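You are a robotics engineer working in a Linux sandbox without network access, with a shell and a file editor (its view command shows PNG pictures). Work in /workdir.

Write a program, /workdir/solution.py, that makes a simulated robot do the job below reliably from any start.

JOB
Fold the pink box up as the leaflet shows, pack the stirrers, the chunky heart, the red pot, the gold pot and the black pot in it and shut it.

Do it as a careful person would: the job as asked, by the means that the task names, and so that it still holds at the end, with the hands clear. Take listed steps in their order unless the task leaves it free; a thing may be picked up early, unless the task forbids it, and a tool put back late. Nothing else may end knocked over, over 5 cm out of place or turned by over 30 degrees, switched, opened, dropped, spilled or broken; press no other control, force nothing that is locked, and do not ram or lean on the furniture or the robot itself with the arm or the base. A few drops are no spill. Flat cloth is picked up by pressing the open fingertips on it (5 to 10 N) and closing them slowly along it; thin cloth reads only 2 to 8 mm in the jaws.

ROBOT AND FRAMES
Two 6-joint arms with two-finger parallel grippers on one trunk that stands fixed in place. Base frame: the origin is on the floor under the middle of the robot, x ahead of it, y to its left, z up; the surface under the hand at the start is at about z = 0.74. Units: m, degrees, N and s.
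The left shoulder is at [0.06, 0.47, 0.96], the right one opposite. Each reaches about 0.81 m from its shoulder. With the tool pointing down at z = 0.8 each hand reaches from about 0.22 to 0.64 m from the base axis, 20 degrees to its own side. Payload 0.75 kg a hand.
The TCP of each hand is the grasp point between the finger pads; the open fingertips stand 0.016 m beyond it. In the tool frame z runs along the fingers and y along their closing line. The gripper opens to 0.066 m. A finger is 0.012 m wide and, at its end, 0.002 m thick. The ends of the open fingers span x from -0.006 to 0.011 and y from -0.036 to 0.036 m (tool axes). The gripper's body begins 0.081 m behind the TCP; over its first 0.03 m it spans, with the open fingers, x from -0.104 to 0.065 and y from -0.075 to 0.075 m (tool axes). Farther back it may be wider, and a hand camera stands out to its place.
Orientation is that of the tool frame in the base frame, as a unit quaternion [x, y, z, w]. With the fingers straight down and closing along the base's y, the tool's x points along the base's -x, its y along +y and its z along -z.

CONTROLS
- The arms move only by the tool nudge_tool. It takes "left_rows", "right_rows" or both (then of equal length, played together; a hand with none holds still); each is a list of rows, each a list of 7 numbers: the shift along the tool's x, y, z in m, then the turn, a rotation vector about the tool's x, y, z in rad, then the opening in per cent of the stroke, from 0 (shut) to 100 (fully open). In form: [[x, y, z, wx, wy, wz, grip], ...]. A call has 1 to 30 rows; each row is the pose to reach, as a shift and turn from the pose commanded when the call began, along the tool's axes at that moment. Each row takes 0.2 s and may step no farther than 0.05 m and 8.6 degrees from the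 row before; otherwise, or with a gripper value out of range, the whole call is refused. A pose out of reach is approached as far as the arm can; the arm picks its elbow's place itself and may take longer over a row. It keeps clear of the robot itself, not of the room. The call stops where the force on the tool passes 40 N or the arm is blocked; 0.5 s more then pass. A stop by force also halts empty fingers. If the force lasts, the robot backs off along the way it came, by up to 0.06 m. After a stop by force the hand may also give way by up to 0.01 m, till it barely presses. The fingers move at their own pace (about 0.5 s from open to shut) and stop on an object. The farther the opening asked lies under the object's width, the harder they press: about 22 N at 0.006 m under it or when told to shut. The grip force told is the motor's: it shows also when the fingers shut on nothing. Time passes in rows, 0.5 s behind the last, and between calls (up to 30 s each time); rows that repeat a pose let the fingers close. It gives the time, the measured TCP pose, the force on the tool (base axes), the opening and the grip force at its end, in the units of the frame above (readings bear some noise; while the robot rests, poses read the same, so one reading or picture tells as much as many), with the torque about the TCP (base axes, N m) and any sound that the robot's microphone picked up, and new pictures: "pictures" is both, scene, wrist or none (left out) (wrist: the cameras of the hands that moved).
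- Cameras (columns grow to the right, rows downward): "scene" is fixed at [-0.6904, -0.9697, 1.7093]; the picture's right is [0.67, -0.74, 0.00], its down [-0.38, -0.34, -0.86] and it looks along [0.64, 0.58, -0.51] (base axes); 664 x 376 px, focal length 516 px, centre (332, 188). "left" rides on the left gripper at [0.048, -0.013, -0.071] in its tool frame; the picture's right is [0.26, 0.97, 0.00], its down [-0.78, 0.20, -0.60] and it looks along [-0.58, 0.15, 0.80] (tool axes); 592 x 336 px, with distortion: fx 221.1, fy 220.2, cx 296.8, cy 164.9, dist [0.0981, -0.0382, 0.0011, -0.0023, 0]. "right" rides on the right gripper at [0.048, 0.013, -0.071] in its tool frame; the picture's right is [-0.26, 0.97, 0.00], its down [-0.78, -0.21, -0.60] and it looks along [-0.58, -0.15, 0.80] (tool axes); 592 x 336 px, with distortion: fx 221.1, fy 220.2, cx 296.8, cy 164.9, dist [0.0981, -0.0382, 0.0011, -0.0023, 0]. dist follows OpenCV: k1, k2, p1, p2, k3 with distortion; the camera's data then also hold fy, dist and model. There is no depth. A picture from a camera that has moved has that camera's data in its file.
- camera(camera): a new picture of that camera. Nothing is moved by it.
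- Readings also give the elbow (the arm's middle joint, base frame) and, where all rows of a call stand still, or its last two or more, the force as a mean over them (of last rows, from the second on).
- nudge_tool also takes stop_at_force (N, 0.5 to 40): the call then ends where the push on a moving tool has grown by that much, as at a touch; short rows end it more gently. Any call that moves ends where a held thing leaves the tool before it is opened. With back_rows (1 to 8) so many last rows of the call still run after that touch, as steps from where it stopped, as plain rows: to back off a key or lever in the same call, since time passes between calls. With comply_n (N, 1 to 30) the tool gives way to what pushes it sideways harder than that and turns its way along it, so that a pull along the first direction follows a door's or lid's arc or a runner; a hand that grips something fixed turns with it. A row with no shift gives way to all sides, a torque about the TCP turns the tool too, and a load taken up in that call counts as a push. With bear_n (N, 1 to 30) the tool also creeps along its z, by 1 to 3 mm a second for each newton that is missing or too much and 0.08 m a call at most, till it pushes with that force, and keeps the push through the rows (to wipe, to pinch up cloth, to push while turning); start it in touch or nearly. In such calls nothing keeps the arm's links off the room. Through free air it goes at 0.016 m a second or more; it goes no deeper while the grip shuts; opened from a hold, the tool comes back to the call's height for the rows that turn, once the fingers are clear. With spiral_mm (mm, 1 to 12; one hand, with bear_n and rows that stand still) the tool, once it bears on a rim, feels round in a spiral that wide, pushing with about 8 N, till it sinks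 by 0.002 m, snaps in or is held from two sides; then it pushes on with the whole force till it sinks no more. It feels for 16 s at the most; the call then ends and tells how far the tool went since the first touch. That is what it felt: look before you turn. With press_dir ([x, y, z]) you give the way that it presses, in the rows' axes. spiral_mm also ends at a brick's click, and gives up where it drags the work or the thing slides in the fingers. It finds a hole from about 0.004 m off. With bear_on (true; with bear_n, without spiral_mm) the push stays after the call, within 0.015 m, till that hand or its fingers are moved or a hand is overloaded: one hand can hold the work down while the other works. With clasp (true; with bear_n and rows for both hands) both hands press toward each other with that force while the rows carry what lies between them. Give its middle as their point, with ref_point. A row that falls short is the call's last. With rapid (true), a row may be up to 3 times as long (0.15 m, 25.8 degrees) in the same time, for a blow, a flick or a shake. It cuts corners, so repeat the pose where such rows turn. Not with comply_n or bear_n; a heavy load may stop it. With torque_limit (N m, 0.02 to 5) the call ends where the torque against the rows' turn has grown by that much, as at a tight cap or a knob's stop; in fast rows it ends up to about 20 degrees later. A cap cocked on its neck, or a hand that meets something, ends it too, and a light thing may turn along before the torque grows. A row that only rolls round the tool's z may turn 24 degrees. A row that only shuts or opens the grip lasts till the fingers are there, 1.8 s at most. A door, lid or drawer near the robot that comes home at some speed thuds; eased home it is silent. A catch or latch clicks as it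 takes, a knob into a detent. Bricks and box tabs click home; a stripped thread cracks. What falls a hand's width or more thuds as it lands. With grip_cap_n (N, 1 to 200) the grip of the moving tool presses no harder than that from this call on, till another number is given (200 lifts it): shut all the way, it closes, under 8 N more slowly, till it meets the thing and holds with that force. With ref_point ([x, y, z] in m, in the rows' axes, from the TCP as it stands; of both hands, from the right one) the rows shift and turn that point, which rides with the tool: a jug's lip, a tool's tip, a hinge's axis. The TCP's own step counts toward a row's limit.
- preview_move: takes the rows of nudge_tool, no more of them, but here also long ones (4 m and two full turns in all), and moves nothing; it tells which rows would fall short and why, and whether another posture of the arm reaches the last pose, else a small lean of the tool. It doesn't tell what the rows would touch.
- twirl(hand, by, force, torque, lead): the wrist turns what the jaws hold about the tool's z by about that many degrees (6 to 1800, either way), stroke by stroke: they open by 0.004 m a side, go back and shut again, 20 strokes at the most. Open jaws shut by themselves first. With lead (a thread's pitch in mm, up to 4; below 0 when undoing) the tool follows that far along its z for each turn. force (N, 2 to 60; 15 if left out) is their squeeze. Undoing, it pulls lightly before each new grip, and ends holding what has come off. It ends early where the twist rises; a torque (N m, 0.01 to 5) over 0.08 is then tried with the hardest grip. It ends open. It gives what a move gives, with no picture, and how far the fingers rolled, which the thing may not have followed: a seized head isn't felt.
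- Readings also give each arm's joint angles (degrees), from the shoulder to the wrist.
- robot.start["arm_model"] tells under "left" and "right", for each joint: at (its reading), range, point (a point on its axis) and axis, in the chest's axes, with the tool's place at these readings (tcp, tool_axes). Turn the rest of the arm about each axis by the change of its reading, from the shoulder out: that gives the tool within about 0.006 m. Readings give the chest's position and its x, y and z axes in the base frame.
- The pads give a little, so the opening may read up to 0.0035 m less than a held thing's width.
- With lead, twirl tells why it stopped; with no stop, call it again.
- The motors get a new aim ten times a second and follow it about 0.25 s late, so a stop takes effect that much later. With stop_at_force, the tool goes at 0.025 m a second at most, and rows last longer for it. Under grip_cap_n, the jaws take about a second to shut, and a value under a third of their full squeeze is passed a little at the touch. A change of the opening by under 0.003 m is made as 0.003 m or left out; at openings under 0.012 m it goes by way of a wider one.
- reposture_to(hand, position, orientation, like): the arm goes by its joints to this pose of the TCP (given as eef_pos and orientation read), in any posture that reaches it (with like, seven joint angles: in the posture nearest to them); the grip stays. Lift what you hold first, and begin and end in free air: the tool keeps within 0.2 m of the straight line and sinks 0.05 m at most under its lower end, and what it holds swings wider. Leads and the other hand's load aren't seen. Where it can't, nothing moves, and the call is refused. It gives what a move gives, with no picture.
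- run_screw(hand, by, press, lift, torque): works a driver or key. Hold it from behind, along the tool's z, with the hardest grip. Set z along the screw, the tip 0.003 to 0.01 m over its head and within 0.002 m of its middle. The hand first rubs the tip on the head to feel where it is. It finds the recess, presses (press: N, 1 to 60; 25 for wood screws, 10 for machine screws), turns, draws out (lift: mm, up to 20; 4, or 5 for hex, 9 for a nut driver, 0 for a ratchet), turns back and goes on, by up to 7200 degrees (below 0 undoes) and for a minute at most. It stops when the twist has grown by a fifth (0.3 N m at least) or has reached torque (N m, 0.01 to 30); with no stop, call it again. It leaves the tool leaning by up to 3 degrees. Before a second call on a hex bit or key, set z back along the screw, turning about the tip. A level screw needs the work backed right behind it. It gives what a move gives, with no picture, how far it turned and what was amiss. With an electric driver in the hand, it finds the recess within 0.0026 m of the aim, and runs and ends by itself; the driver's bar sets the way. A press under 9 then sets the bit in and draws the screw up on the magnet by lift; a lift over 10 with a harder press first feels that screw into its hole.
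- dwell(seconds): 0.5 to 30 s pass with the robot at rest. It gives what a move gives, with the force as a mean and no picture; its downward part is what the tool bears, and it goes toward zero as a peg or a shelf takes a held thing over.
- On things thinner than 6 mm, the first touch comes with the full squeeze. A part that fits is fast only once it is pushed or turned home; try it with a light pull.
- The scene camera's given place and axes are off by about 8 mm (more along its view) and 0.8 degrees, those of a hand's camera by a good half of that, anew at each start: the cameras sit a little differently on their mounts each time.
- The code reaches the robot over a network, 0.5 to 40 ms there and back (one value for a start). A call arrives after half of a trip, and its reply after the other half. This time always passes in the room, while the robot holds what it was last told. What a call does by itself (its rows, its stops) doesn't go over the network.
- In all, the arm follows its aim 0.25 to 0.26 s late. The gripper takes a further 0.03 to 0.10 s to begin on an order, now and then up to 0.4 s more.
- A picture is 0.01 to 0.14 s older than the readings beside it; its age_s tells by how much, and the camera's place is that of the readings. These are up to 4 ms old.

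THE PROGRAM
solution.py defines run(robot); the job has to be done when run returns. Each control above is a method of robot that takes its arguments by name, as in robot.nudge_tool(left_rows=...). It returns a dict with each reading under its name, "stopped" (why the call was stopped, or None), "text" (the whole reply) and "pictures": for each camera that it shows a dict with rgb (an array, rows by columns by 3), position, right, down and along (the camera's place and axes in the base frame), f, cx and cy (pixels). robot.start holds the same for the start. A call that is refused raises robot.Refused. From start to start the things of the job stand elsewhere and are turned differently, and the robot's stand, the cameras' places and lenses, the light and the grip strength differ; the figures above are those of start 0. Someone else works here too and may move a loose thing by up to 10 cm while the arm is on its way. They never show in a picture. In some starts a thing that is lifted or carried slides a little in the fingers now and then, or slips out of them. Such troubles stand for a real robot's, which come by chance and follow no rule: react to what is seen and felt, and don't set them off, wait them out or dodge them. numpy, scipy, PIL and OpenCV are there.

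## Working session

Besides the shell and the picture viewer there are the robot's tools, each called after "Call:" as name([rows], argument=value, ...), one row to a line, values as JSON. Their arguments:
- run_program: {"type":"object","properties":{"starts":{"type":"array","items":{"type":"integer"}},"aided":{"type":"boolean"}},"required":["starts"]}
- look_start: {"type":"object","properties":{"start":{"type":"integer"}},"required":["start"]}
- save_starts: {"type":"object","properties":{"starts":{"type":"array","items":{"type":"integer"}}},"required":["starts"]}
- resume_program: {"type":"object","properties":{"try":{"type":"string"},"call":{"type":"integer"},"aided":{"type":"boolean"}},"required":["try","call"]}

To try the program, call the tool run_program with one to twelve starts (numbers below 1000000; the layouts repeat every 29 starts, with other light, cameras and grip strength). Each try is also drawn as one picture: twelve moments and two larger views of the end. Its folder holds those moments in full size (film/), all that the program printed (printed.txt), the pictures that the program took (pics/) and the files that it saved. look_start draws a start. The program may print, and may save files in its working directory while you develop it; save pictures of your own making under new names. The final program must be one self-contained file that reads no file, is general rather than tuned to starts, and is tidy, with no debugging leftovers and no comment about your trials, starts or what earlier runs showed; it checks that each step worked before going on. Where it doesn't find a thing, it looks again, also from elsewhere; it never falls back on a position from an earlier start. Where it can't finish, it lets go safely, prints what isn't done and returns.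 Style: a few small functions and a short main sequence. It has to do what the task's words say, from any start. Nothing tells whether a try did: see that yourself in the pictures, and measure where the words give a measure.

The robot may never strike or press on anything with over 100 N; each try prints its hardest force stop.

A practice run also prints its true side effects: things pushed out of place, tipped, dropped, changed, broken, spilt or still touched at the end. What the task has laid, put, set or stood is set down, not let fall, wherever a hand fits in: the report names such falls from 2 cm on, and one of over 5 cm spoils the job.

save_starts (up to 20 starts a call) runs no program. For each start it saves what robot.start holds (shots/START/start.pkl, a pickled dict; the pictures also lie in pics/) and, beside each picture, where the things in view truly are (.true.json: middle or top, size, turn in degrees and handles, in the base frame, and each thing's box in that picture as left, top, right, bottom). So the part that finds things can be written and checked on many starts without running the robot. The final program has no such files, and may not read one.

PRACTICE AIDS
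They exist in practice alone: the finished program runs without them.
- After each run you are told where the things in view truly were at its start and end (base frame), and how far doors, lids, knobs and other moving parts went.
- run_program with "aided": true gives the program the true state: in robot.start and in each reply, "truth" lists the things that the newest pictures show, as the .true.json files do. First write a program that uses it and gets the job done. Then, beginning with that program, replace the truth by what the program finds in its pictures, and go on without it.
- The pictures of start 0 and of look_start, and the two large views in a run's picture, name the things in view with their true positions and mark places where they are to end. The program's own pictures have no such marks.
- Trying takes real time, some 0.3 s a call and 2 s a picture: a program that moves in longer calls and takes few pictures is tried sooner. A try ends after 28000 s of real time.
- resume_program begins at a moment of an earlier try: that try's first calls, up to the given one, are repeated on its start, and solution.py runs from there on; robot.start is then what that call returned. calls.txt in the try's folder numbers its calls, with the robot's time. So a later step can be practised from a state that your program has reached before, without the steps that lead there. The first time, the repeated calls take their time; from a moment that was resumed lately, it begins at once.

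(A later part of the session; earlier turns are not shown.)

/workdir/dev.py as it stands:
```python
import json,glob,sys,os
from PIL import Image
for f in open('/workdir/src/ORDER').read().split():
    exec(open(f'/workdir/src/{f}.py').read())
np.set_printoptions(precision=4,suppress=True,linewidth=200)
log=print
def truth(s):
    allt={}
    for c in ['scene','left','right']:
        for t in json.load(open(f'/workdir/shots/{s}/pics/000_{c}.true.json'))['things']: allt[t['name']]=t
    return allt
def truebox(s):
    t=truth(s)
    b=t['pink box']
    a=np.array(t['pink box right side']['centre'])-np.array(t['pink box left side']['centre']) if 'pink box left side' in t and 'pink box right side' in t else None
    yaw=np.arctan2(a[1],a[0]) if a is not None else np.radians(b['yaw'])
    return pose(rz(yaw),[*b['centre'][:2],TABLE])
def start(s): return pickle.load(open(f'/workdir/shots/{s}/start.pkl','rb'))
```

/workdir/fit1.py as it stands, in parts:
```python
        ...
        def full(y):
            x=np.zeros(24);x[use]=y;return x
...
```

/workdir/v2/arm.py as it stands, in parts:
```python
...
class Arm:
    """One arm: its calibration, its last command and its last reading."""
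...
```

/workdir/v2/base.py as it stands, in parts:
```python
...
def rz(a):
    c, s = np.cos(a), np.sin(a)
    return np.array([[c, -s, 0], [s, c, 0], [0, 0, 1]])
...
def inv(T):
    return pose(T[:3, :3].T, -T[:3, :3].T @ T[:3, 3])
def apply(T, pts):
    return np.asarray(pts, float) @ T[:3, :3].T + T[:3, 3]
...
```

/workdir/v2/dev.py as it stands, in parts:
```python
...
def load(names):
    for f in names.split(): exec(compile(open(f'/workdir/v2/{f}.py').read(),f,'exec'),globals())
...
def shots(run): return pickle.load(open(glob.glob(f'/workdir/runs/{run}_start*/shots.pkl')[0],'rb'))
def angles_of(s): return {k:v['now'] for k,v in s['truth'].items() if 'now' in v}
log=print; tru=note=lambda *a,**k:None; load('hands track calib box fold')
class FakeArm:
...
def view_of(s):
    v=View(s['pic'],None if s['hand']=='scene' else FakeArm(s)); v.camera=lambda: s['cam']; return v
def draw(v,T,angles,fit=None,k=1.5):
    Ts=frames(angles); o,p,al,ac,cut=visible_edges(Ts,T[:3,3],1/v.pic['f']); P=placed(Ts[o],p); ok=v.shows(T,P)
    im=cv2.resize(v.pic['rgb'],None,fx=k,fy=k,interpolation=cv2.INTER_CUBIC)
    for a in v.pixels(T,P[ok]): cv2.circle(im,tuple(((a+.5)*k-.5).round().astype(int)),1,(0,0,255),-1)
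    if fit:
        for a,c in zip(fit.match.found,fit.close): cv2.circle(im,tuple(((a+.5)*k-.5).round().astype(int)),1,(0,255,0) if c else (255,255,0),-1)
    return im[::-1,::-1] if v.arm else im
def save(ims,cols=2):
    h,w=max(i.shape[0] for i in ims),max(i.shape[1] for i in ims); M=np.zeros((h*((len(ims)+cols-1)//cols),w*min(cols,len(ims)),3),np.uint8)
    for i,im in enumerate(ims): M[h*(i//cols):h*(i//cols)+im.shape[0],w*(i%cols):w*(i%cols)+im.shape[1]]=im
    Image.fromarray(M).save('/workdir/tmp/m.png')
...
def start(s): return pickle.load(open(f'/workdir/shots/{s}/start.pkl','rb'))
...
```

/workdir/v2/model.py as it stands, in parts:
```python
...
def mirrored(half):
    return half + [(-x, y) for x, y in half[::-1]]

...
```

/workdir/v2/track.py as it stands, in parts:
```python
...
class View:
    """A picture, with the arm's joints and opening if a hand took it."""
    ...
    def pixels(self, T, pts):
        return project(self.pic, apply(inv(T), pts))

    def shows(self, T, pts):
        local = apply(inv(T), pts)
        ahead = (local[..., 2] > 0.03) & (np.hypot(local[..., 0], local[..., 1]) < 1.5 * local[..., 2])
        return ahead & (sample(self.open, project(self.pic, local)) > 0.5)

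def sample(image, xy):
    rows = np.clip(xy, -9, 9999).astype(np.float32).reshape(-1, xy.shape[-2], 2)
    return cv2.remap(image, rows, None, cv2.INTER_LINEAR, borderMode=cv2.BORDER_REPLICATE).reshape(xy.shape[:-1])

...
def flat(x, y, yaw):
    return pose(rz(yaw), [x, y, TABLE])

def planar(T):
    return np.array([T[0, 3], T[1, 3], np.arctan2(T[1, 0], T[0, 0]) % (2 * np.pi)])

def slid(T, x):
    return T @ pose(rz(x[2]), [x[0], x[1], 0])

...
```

View /workdir/tmp/m.png

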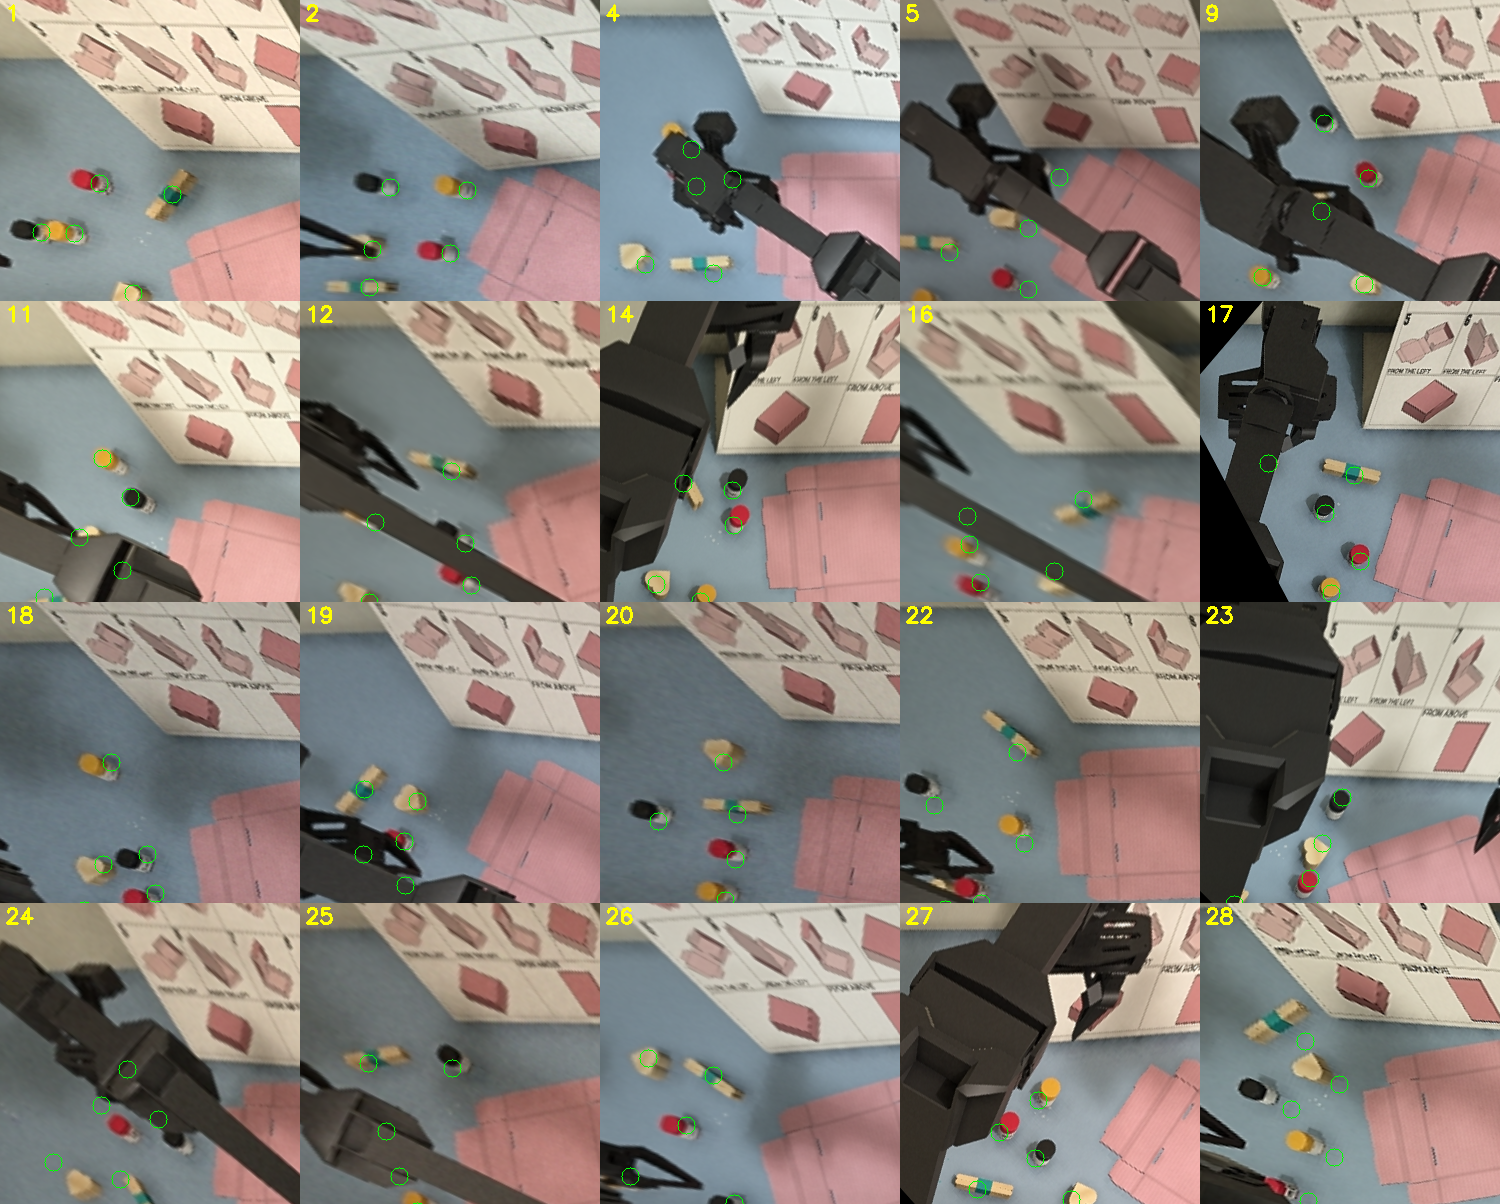

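```bash
cd /workdir && cat > v2/things.py <<'E'

# ---------------------------------------------------------------- the things to pack
def arc(x, y, radius, start, end):
    return [(x + radius * np.cos(a), y + radius * np.sin(a)) for a in np.radians(np.arange(start, end + 1, 15))]

class Thing:
    """A thing's outline and the heights between which it shows its colour (mm), how it is gripped and where it goes in the box."""

    def __init__(self, name, colour, outline, band, period, grips, width, spot, lean):
        self.name, self.colour, self.period, self.lean, self.spot = name, colour, period, lean, np.array(spot) / 1000
        self.outline, self.band, self.width = np.array(outline) / 1000, np.array(band) / 1000, width / 1000
        self.grips = [(np.array([x, y]) / 1000, np.radians(way)) for x, y, way in grips]
        rim = np.vstack([np.linspace(a, b, int(np.linalg.norm(b - a) / 0.005) + 1, endpoint=False) for a, b in zip(self.outline, np.roll(self.outline, -1, 0))])
        self.cloud = np.vstack([np.c_[rim * k, np.full(len(rim), self.band[1] * z)] for k, z in ((1, 0.6), (1, 1), (0.5, 1))])

    def stencil(self, yaw, cell):
        """Weights that give 1 on a map of its footprint and 0 on an even one."""
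        half = int((np.linalg.norm(self.outline, axis=1).max() + 0.007) / cell)
        inside = np.zeros((2 * half + 1,) * 2, np.uint8)
        cv2.fillPoly(inside, [np.round((self.outline @ rz(yaw)[:2, :2].T / cell + half) * 16).astype(np.int32)], 1, shift=4)
        ring = ndimage.distance_transform_edt(inside == 0) * cell < 0.0061
        ring &= inside == 0
        return (inside / inside.sum() - ring / ring.sum()).astype(np.float32) / 2

def pot(colour, spot, lean):
    return Thing(f"{colour} pot", colour, arc(0, 0, 18.5, 0, 345), (21, 31), 0, [(0, 0, way) for way in range(0, 360, 15)], 37, spot, lean)

THINGS = [Thing("stirrers", "wood", mirrored([(56.5, -10), (56.5, 10)]), (0, 17), 180, [(0, 0, 0), (0, 0, 180)], 20, (52, 6), 16),
          Thing("chunky heart", "wood", [(0, -24.7), *arc(11.2, 8.8, 15.8, -45, 120), *arc(-11.2, 8.8, 15.8, 45, 225)], (0, 18), 360,
                [(s * 5.6, 3.2, way - s * 45) for s in (1, -1) for way in (0, 180)], 47, (-44, 38), 30),
          pot("red", (13, 46), 26), pot("gold", (-47, -26), 18), pot("black", (10, -26), 16)]

def coloured(view, colour):
    """+1 where the picture has the colour, -1 where it has another and 0 where the fingers hide it."""
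    r, g, b = np.moveaxis(cv2.GaussianBlur(view.pic["rgb"].astype(np.float32), (0, 0), 0.7), 2, 0)
    value = np.maximum(r, np.maximum(g, b)) + 5
    warm, yellow = (r - g) / value, (g - b) / value
    mask = {"red": warm > 0.55, "gold": (yellow > 0.38) & (warm > 0.15),
            "black": (value < 0.55 * np.median(value[view.open > 0])) & (np.abs(warm) < 0.25),
            "wood": (yellow > 0.14) & (yellow < 0.45) & (warm > 0) & (warm < 0.33) | (warm < -0.35)}[colour]
    return view.open * (2 * mask.astype(np.float32) - 1)

def locate(view, thing, near, span):
    """The place within `span` of a guess at which the thing's footprint suits the picture best, and how well, up to 1."""
    evidence, camera = coloured(view, thing.colour), view.camera()
    for cell, span, turns in ((0.002, span, range(0, thing.period + 1, 10)), (0.0007, 0.005, range(-8, 9, 2) if thing.period else [0])):
        steps = cell * np.arange(-int((span + 0.066) / cell), int((span + 0.066) / cell) + 1)
        xs, ys = np.meshgrid(steps, steps)
        layers = [apply(near, np.stack([xs, ys, np.full_like(xs, z)], -1)) for z in thing.band]
        footprint = np.minimum(*[sample(evidence, view.pixels(camera, pts)) * view.shows(camera, pts) for pts in layers])
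        tried = []
        for yaw in np.radians(turns):
            scores = cv2.filter2D(footprint, -1, thing.stencil(yaw, cell), borderType=cv2.BORDER_CONSTANT) * (np.maximum(abs(xs), abs(ys)) <= span)
            tried.append((scores.max(), slid(near, [xs.flat[scores.argmax()], ys.flat[scores.argmax()], yaw])))
        score, near = max(tried, key=lambda entry: entry[0])
    return near, score
E
sed -i "s/load('hands track calib box fold')/load('hands track calib box fold things')/" v2/dev.py
cat > tmp/i4.py <<'E'
exec(open('v2/dev.py').read())
for r in ('056','060'):
    S=shots(r)
    for i,s in enumerate(S[:12]):
        if s['hand']=='scene': continue
        v=view_of(s); out=[]
        t0=time.time()
        for th in THINGS:
            T,sc=locate(v,th,flat(0.45,0.12,0),0.3)
            t=s['truth'].get(th.name)
            if t is None: out.append(f"{th.name[:3]} {sc:.2f} ?"); continue
            e=(T[:2,3]-t['centre'][:2])*1e3; dy=(np.degrees(planar(T)[2])-t['yaw']+th.period/2)%(th.period or 1)-th.period/2
            out.append(f"{th.name[:3]} {sc:.2f} {e[0]:.0f},{e[1]:.0f}"+(f",{dy:.0f}" if th.period else ""))
        print(r,i,s['tag'][:4],' | '.join(out),round(time.time()-t0,1))
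E
python3 tmp/i4.py
```

```text
056 0 item sti 0.23 3,-140,3 | chu 0.19 -94,-210,39 | red 0.84 -5,5 | gol 0.18 174,-190 | bla 0.88 -8,6 1.0
056 1 stir sti 0.66 -5,8,1 | chu 0.85 -8,7,1 | red 0.23 160,-49 | gol 0.23 243,-68 | bla 0.31 284,-201 0.9
056 2 stir sti 0.52 -3,-8,0 | chu 0.43 -265,-304,-1 | red 0.23 -1,-324 | gol 0.23 82,-343 | bla 0.35 -313,-453 0.9
056 3 chun sti 0.49 378,131,40 | chu 0.93 -5,8,1 | red 0.26 -3,7 | gol 0.22 376,-34 | bla 0.45 205,-208 0.9
056 4 chun sti 0.24 294,-74,-68 | chu 0.37 2,-1,3 | red 0.21 175,-331 | gol 0.21 258,-350 | bla 0.21 100,-484 0.8
056 5 red  sti 0.25 77,411,12 | chu 0.27 2,418,151 | red 0.86 -7,3 | gol 0.22 96,81 | bla 0.22 -62,-53 0.9
056 6 red  sti 0.25 89,-6,36 | chu 0.80 2,1,-1 | red 0.52 -0,1 | gol 0.21 180,-358 | bla 0.21 22,-492 0.9
056 7 gold sti 0.47 -114,372,2 | chu 0.41 -214,396,-163 | red 0.23 -66,407 | gol 0.81 -7,3 | bla 0.77 -14,-0 0.9
056 8 gold sti 0.25 260,12,-66 | chu 0.66 -1,-0,5 | red 0.58 -2,-0 | gol 0.75 -2,3 | bla 0.23 74,-404 0.9
056 9 blac sti 0.24 248,422,-56 | chu 0.26 130,434,-29 | red 0.21 166,429 | gol 0.21 102,361 | bla 0.88 -8,4 0.9
056 10 blac sti 0.48 -2,-1,0 | chu 0.86 1,1,-1 | red 0.46 -1,1 | gol 0.78 -2,4 | bla 0.76 -1,1 0.9
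056 11 pack sti 0.56 -111,-25,2 | chu 0.57 -213,129,101 | red 0.11 -132,173 | gol 0.11 -196,105 | bla 0.37 -172,-138 0.9
060 0 item sti 0.50 264,-84,-87 | chu 0.89 -8,8,-1 | red 0.84 -5,5 | gol 0.21 216,192 | bla 0.89 -8,6 1.3
060 1 stir sti 0.65 -5,8,1 | chu 0.86 -8,7,1 | red 0.23 159,-47 | gol 0.23 242,-66 | bla 0.25 286,-200 1.4
060 2 stir sti 0.52 -3,1,2 | chu 0.43 -264,-303,-1 | red 0.23 -1,-324 | gol 0.23 82,-343 | bla 0.35 -313,-454 1.4
060 3 chun sti 0.26 259,288,6 | chu 0.95 -5,5,1 | red 0.21 159,116 | gol 0.21 242,97 | bla 0.89 -4,-3 1.4
060 4 chun sti 0.25 292,-77,-68 | chu 0.52 3,-1,-5 | red 0.21 173,-331 | gol 0.21 256,-350 | bla 0.21 98,-484 1.4
060 5 red  sti 0.25 46,410,22 | chu 0.27 -31,425,-61 | red 0.86 -7,3 | gol 0.45 -6,1 | bla 0.73 -12,-4 1.4
060 6 red  sti 0.26 113,-58,78 | chu 0.85 1,-0,1 | red 0.58 -0,2 | gol 0.21 181,-359 | bla 0.21 23,-493 1.4
060 7 gold sti 0.51 -115,359,2 | chu 0.54 -228,371,107 | red 0.22 -86,407 | gol 0.81 -7,3 | bla 0.78 -14,-1 1.3
060 8 gold sti 0.27 115,-24,-52 | chu 0.60 -1,1,7 | red 0.67 -2,0 | gol 0.73 -3,3 | bla 0.22 75,-407 1.4
060 9 blac sti 0.24 246,429,-52 | chu 0.26 120,445,113 | red 0.21 167,438 | gol 0.21 104,368 | bla 0.89 -7,4 1.4
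060 10 blac sti 0.47 -2,-0,0 | chu 0.85 1,-0,1 | red 0.43 -1,2 | gol 0.79 -2,4 | bla 0.79 -1,1 1.4
```

```bash
cd /workdir && cat > tmp/i5.py <<'E'
exec(open('v2/dev.py').read())
import collections
G=collections.defaultdict(list);B=collections.defaultdict(list)
for s in range(40):
    st=start(s); arm=Arm('left',st); v=View(st['pictures']['left'],arm)
    th={t['name']:t for t in json.load(open(f'shots/{s}/pics/000_left.true.json'))['things']}
    for t in THINGS:
        T,sc=locate(v,t,flat(0.45,0.2,0),0.25)
        x=th.get(t.name); vis=False
        if x and 'box' in x:
            l,tt,rr,bb=x['box']
            vis=l>=0 and tt>=0 and rr<=591 and bb<=335 and v.open[tt:bb,l:rr].mean()>0.97
        hit=x is not None and np.linalg.norm(T[:2,3]-x['centre'][:2])<0.06
        if vis: G[t.name].append(round(float(sc),2) if hit else -s)
        elif not hit: B[t.name].append(round(float(sc),2))
for k in G: print(k,'good',sorted(G[k]),'\n   false',sorted(B[k])[-6:])
S=shots('060'); ims=[]
for i in (10,6):
    v=view_of(S[i])
    m=np.stack([coloured(v,c) for c in ('red','wood','black')],-1); m[...,0]=np.maximum(m[...,0],coloured(v,'gold')); m[...,1]=np.maximum(m[...,1],coloured(v,'gold'))
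    ims+=[v.pic['rgb'][::-1,::-1],((m+1)*127).astype(np.uint8)[::-1,::-1]]
save(ims,2)
E
python3 tmp/i5.py
```

```text
chunky heart good [0.55, 0.8, 0.84, 0.84, 0.86, 0.87, 0.89, 0.89, 0.91, 0.91, 0.92, 0.92, 0.92, 0.93] 
   false [0.34, 0.36, 0.4, 0.41, 0.44, 0.46]
red pot good [0.24, 0.75, 0.76, 0.77, 0.78, 0.78, 0.78, 0.8, 0.82, 0.84, 0.87, 0.88, 0.88, 0.88, 0.91, 0.92, 0.94] 
   false [0.22, 0.22, 0.22, 0.22, 0.22, 0.22]
black pot good [0.63, 0.69, 0.71, 0.75, 0.77, 0.78, 0.78, 0.79, 0.8, 0.81, 0.83, 0.83, 0.85, 0.86, 0.87, 0.87, 0.89, 0.89, 0.89, 0.9, 0.91, 0.91] 
   false [0.21, 0.23, 0.28, 0.31, 0.39, 0.42]
gold pot good [0.6, 0.62, 0.64, 0.64, 0.66, 0.75, 0.75, 0.77, 0.77, 0.77, 0.77, 0.78, 0.79, 0.83, 0.84, 0.86, 0.88, 0.89] 
   false [0.22, 0.22, 0.22, 0.22, 0.22, 0.22]
stirrers good [0.68, 0.71, 0.72, 0.73, 0.74, 0.76, 0.76, 0.77, 0.77, 0.78, 0.78, 0.81, 0.85, 0.85] 
   false [0.25, 0.26, 0.26, 0.3, 0.32, 0.41]
```

View /workdir/tmp/m.png

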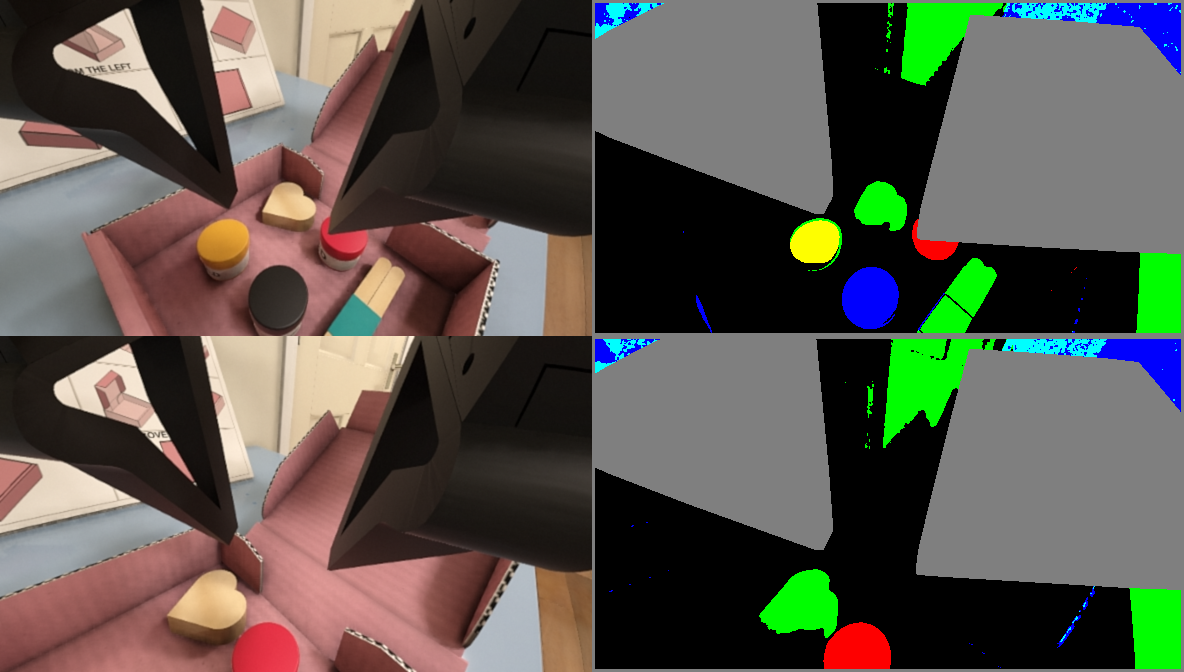

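```bash
cd /workdir && cat > tmp/i6.py <<'E'
exec(open('v2/dev.py').read())
S=shots('060')
for rad,band in ((18.5,(21,31)),(17.5,(21,31)),(17.5,(18,31)),(18.5,(18,31)),(16.5,(18,31)),(18,(17,30))):
    out=[]
    for i,c in ((0,'red'),(0,'black'),(5,'red'),(7,'gold'),(9,'black'),(10,'gold'),(10,'black')):
        th=Thing('p',c,arc(0,0,rad,0,345),band,0,[],37,(0,0),0)
        T,sc=locate(view_of(S[i]),th,flat(*S[i]['truth'][c+' pot']['centre'][:2],0),0.03)
        out.append(f"{sc:.2f} {((T[:2,3]-S[i]['truth'][c+' pot']['centre'][:2])*1e3).round()}")
    print(rad,band,*out)
E
python3 tmp/i6.py; grep -E "put|pot|heart|stirr" runs/060_start*/log.txt | head -20
```

```text
18.5 (21, 31) 0.84 [-5.  5.] 0.89 [-9.  5.] 0.86 [-7.  3.] 0.81 [-7.  3.] 0.89 [-7.  4.] 0.79 [-2.  4.] 0.78 [-1.  1.]
17.5 (21, 31) 0.92 [-5.  5.] 0.94 [-9.  6.] 0.93 [-7.  3.] 0.90 [-6.  3.] 0.96 [-7.  4.] 0.87 [-1.  3.] 0.85 [-1.  3.]
17.5 (18, 31) 0.89 [-5.  5.] 0.92 [-8.  6.] 0.88 [-6.  4.] 0.85 [-5.  4.] 0.92 [-7.  5.] 0.81 [-1.  3.] 0.82 [-2.  3.]
18.5 (18, 31) 0.82 [-5.  5.] 0.86 [-7.  6.] 0.80 [-7.  3.] 0.77 [-7.  3.] 0.84 [-7.  4.] 0.73 [-2.  4.] 0.76 [0. 1.]
16.5 (18, 31) 0.93 [-5.  5.] 0.90 [-8.  6.] 0.94 [-6.  4.] 0.92 [-6.  4.] 0.92 [-7.  4.] 0.88 [0. 3.] 0.87 [-1.  2.]
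18 (17, 30) 0.86 [-5.  5.] 0.90 [-7.  6.] 0.85 [-5.  5.] 0.82 [-5.  4.] 0.90 [-7.  5.] 0.78 [-1.  3.] 0.80 [0. 1.]
[509] stirrers 0.0189 [ 30.  42.  85.  22.  44. -77.] (379 -69 179 t0) LF=55
[514] put [ 61.  56.  58.  12.  51. -35.] [-2.   6.2  3.4] (379 -69 179 t0) BW=36 LF=55
stirrers [51.  4. 11.] 0
[521] chunky heart 0.0468 [ 37.  61.  51. -31.  65.  96.] (379 -69 179 t0) LF=55
[526] put [58. 64. 44.  5. 40. -6.] [-4.8  7.5  4.1] (379 -69 179 t0) BW=36 LF=55
chunky heart [-51.  44.  12.] 0
[533] red pot 0.0333 [ 53.  34. 104. -37.  42. 111.] (379 -69 179 t0) LF=55
[538] put [63. 60. 50.  1. 41.  1.] [-1.   2.3  3.4] (379 -69 179 t0) BW=36 LF=55
red pot [13. 46. 18.] 0
[545] gold pot 0.033 [ 57.  27. 117. -26.  39. 118.] (379 -69 179 t0) LF=55
[550] put [54. 59. 50.  5. 50. -9.] [ 1.6 -3.1  3.6] (379 -69 179 t0) BW=36 LF=55
gold pot [-49. -25.  18.] 0
[557] black pot 0.0336 [ 25.  31. 108. -23.  36.  90.] (379 -69 179 t0) BW=36 LF=55
[562] put [59. 53. 63.  3. 46. -4.] [ 1.6 -2.9  3.5] (379 -69 179 t0) BW=36
black pot [  9. -22.  18.] 0
```

```bash
cd /workdir && cat > tmp/s1.py <<'E'
exec(open('v2/dev.py').read())
S=shots('061'); ims=[]
for i,s in enumerate(S):
    a=angles_of(s); print(i,s['tag'],s['hand'],{k:round(v) for k,v in a.items() if k in('back wall','lid','lid flap','left lid wing','right lid wing')})
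for i in (1,3,6,9,10,11,13):
    if i>=len(S): continue
    s=S[i]; v=view_of(s); ims.append(draw(v,inv(s['box'])@s['cam'],angles_of(s),k=1))
save(ims,2)
E
python3 tmp/s1.py; cat runs/061_start*/log.txt | tail -22
```

```text
0 resumed right {'back wall': 35, 'left lid wing': 97, 'lid': -1, 'right lid wing': 91, 'lid flap': 55}
1 resumed scene {'back wall': 35, 'left lid wing': 97, 'lid': -1, 'right lid wing': 91, 'lid flap': 55}
2  scene {'back wall': 35, 'left lid wing': 97, 'lid': -1, 'right lid wing': 91, 'lid flap': 55}
3  left {'back wall': 90, 'left lid wing': 97, 'lid': 61, 'right lid wing': 91, 'lid flap': 54}
4  scene {'back wall': 90, 'left lid wing': 97, 'lid': 61, 'right lid wing': 91, 'lid flap': 54}
5  left {'back wall': 90, 'left lid wing': 97, 'lid': 61, 'right lid wing': 91, 'lid flap': 54}
6  left {'back wall': 90, 'left lid wing': 97, 'lid': 61, 'right lid wing': 91, 'lid flap': 66}
7  left {'back wall': 90, 'left lid wing': 97, 'lid': 62, 'right lid wing': 91, 'lid flap': 83}
8  left {'back wall': 86, 'left lid wing': 97, 'lid': 67, 'right lid wing': 91, 'lid flap': 93}
9  left {'back wall': 85, 'left lid wing': 97, 'lid': 73, 'right lid wing': 91, 'lid flap': 97}
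10  left {'back wall': 86, 'left lid wing': 96, 'lid': 77, 'right lid wing': 91, 'lid flap': 100}
11  left {'back wall': 86, 'left lid wing': 96, 'lid': 81, 'right lid wing': 91, 'lid flap': 103}
12  left {'back wall': 86, 'left lid wing': 96, 'lid': 82, 'right lid wing': 91, 'lid flap': 92}
13  left {'back wall': 88, 'left lid wing': 96, 'lid': 94, 'right lid wing': 91, 'lid flap': 86}
14  left {'back wall': 88, 'left lid wing': 96, 'lid': 95, 'right lid wing': 91, 'lid flap': 85}
15 shut right {'back wall': 88, 'left lid wing': 96, 'lid': 95, 'right lid wing': 91, 'lid flap': 85}
16 shut scene {'back wall': 88, 'left lid wing': 96, 'lid': 95, 'right lid wing': 91, 'lid flap': 85}
[566] resumed (383 -73 178 t0) BW=35 LF=55
[575] behind (384 -74 178 t0) LF=55
[581] [-4.8 -4.6  5. ] (384 -75 178 t0) BW=90 lid=61 LF=54
SNAP half 581
[584] f 54.5 [-0.0001 -0.0872  0.1204] [-0.     -0.0873  0.1187] (384 -75 178 t0) BW=90 lid=61 LF=54
[586] f 70 [-0.0022 -0.0811  0.1167] [-0.     -0.0806  0.1133] (384 -75 178 t0) BW=90 lid=61 LF=66
[588] f 85 [-0.0024 -0.0764  0.1117] [-0.     -0.074   0.1097] (384 -75 178 t0) BW=90 lid=62 LF=83
[590] f 104 [-0.0053 -0.0678  0.1115] [-0.     -0.0655  0.1076] (386 -75 177 t0) BW=86 lid=67 LF=93
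[592] l 70 [-0.0024 -0.0715  0.0881] [0.1 3.1 4. ] [-6.8 -7.9  4.4] (386 -77 177 t0) BW=85 lid=73 LF=97
[594] l 75 [-0.0018 -0.0734  0.0737] [2.7 1.1 4. ] [-8.2 -9.4  5. ] (387 -77 177 t0) BW=86 lid=77 LF=100
[596] l 79 [-0.0017 -0.0734  0.0627] [1.8 1.  4.2] [-6.8 -9.3  6.7] (387 -78 177 t0) BW=86 lid=81 LF=103
[598] left off (386 -77 177 t0) BW=86 lid=82 LF=92
[601] pressed (386 -76 177 t0) BW=88 lid=94 LF=86
[603] held (386 -75 177 t0) BW=88 lid=94 LF=86
[608] free (386 -75 177 t0) BW=88 lid=95 LF=85
[612] shut (386 -75 177 t0) BW=88 lid=95 LF=85
real 41 cpu 2
```

View /workdir/tmp/m.png

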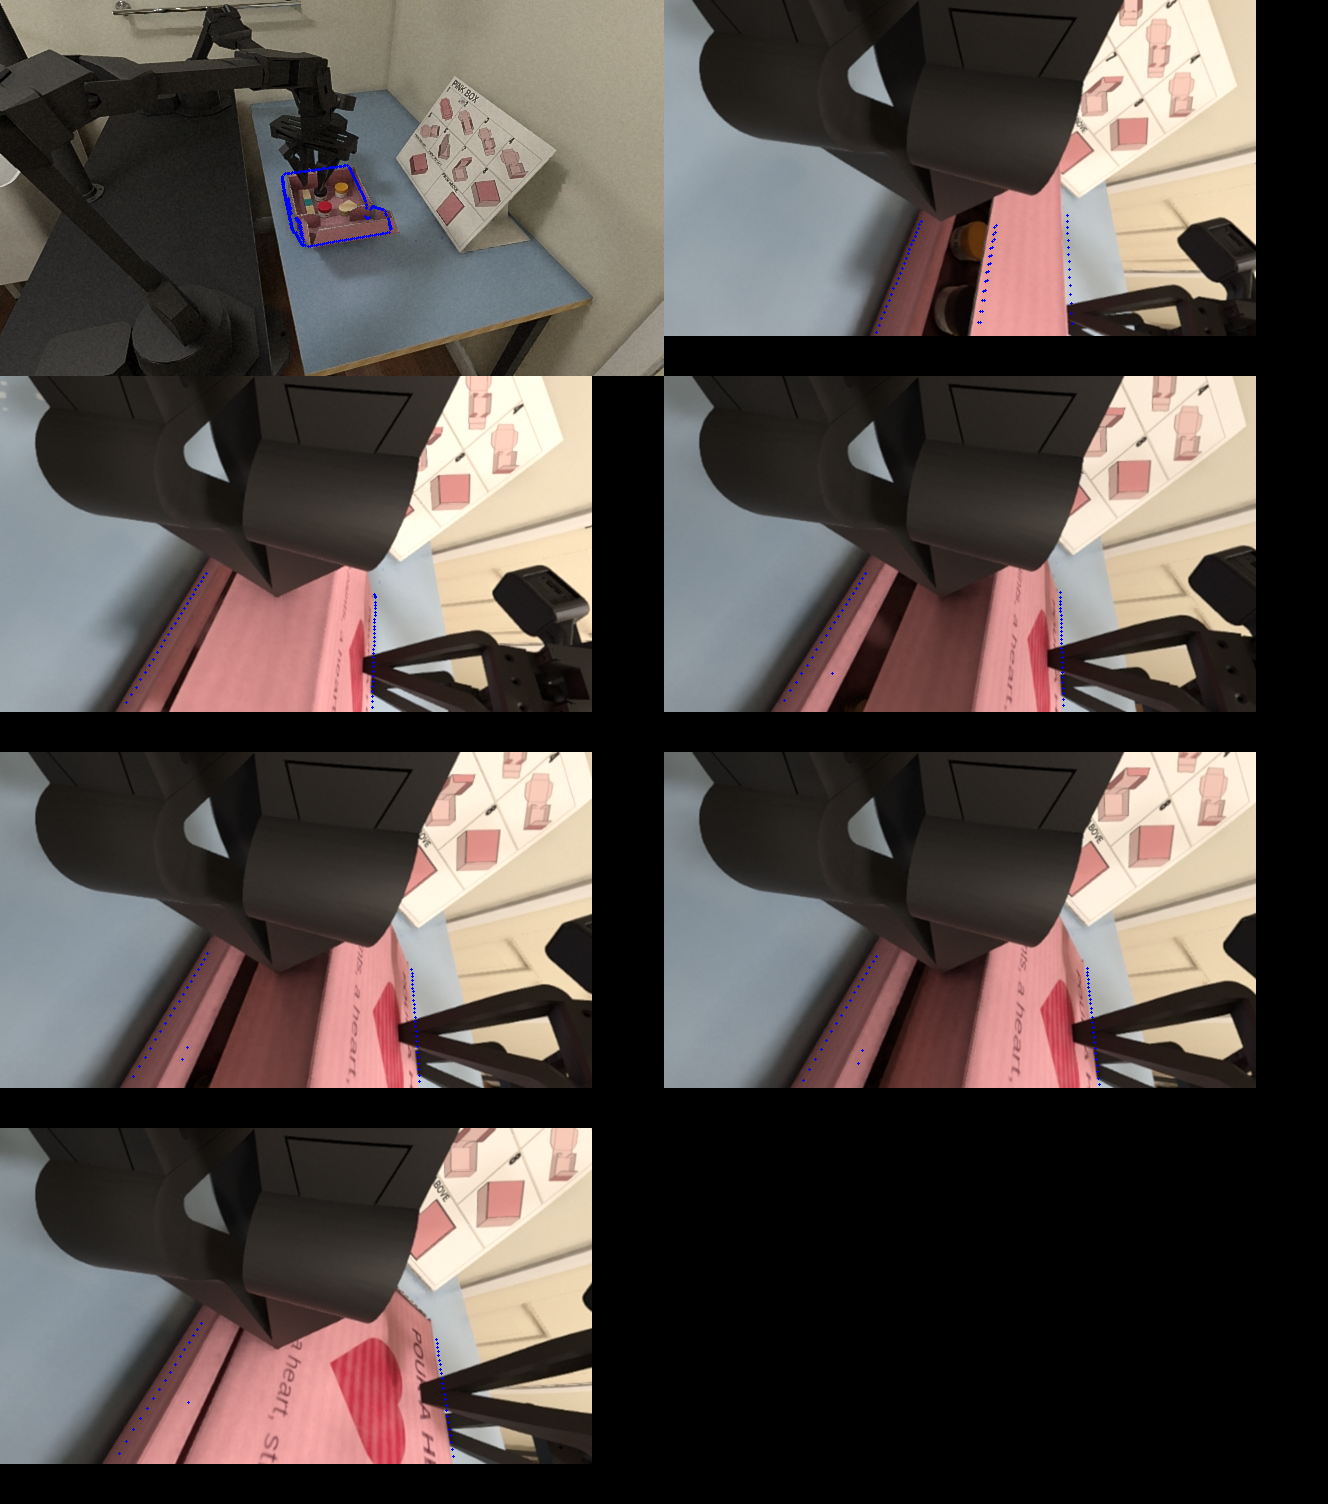

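```bash
cd /workdir && cat tmp/cov.py; echo ------; cat tmp/cov2.py | head -30
```

```text
exec(open('v2/dev.py').read()); load('hands')
ST=pickle.load(open('shots/0/start.pkl','rb')); ARMS={h:Arm(h,ST) for h in HANDS}
def cov(hand,tool,A,names,work,occl=None):
    arm=ARMS[hand]; v=View(ST['pictures'][hand],arm); cam=tool@arm.mount
    Ts=frames(A); o,p,al,ac,cut=visible_edges(Ts,cam[:3,3],1/221); P=placed(Ts[o],p)
    keep=np.intersect1d(np.unique(np.c_[v.pixels(cam,P)//3,p[:,2]],axis=0,return_index=True)[1],np.flatnonzero(v.shows(cam,P)))
    o,p,al,ac,P=o[keep],p[keep],al[keep],ac[keep],P[keep]
    xy,n,_=cross_lines(v,cam,P,al,ac,1)
    ns=[k for k in PANELS if k in names or A.get(k)]
    sp=np.r_[.01,.01,.06,CAMERA_SPREAD,[15 if k in names else 2 for k in ns]]
    def st(x): return inv(slid(np.eye(4),x))@cam@twist(x[3:9]),{**A,**{k:A.get(k,0)+a for k,a in zip(ns,x[9:])}}
    def r(x):
        T,B=st(x); return (v.pixels(T,placed(frames(B)[o],p))*n).sum(1)
    def out(x):
        T,B=st(x); return np.r_[apply(T@inv(cam),work)*1e3,[B[k] for k in names]]
    E=np.diag(sp)*1e-3; z=np.zeros(len(sp))
    J=np.column_stack([(r(e)-r(z))*1e3 for e in E]); G=np.column_stack([(out(e)-out(z))*1e3 for e in E])
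    C=np.linalg.inv(J.T@J/1.5**2+np.eye(len(sp)))
    return len(o),np.sqrt(np.diag(G@C@G.T))
TRAY={'front wall':90,'wall top':92,'inner wall':87,**{f'{s} side':90 for s in SIDE.values()},**{f'{s} {e} ear':88 for s in SIDE.values() for e in END.values()}}
def best(hand,poses,states,names,work,n=5):
    res=[]
    for key,T in poses.items():
        cs=[cov(hand,T,A,names,work) for A in states]; m=np.max([c[1] for c in cs],0)
        res.append((np.linalg.norm(m[:2])+m[2]*.5+m[3:].sum()*.4,key,min(c[0] for c in cs),m.round(1)))
    res.sort(key=lambda r:r[0]); print(names,work)
    for r in res[:n]: print('  ',*r[1:])
if __name__=='__main__':
  for s in (-1,1):
    nm=f'{SIDE[s]} side'
    best('right',{(x,y,h):hand_at(np.eye(4),[s*x,y,h],-Z,X) for x in (0,.04,.08,.12) for y in (0,.04,.08,.12,.16) for h in (.12,.18)},[{nm:a,f'{SIDE[-s]} side':b} for a in (0,22,40,55,78) for b in (0,78)],[nm],[s*.0965,.02,0])
    nm=f'{SIDE[s]} lid wing'
    best('right',{(x,y,h):hand_at(np.eye(4),[s*x,y,h],-Z,X) for x in (0,.04,.08,.12) for y in (.18,.22,.26,.3) for h in (.12,.18)},[{**TRAY,nm:a,f'{SIDE[-s]} lid wing':0 if s<0 else 92} for a in (0,22,40,60,92)],[nm],[s*.0924,.23,0])
------
__name__='x'; exec(open('tmp/cov.py').read())
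I=np.eye(4)
def grid(xs,ys,hs,ways={'X':(-Z,X),'-Y':(-Z,-Y)}): return {(w,x,y,h):hand_at(I,[x,y,h],*ways[w]) for w in ways for x in xs for y in ys for h in hs}
W={**TRAY,'left lid wing':92,'right lid wing':92}
best('right',grid((0,.05,.1),(.26,.3,.34,.38),(.12,.17)),[{**W,'lid flap':a} for a in (0,25,42,58)],['lid flap'],[0,.3,0],4)
S={'left side':78,'right side':78}; E={f'{s} {e} ear':86 for s in SIDE.values() for e in END.values()}
best('right',grid((0,.05,.1),(-.14,-.1,-.05,0),(.12,.17)),[{**S,**E,'wall top':a} for a in (0,6,12)],['wall top'],[0,-.144,0],4)
best('right',grid((0,.05,.1),(-.05,0,.05,.1,.15),(.12,.17,.22)),[{**S,**{k:a for k in E}} for a in (0,86)],list(E),[0,0,0.03],4)
best('right',grid((0,.05,.1),(-.1,-.05,0,.05,.1),(.13,.17,.22)),[{**S,**E,'wall top':11,'front wall':a} for a in (10,53)],['front wall'],[0.09,0,0.03],4)
LW={'l0':(-Z,-Y),'l25':(slant(Y,25),-Y),'l40':(slant(Y,40),-Y),'f0':(-Z,-X),'f25':(slant(Y,25),-X)}
best('left',grid((0,.05,.1),(-.22,-.17,-.12),(.12,.17),LW),[{**S,**E,'wall top':9}],['wall top'],[0,-.19,0.0],6)
best('left',grid((0,.05,.1),(-.22,-.17,-.12),(.14,.19),LW),[{**S,**E,'wall top':11,'front wall':53}],['front wall'],[0,-.08,0.05],6)
best('left',grid((0,.05,.1),(-.17,-.12,-.07,0),(.12,.17),LW),[TRAY],['front wall'],[0,-.08,0.05],6)
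```

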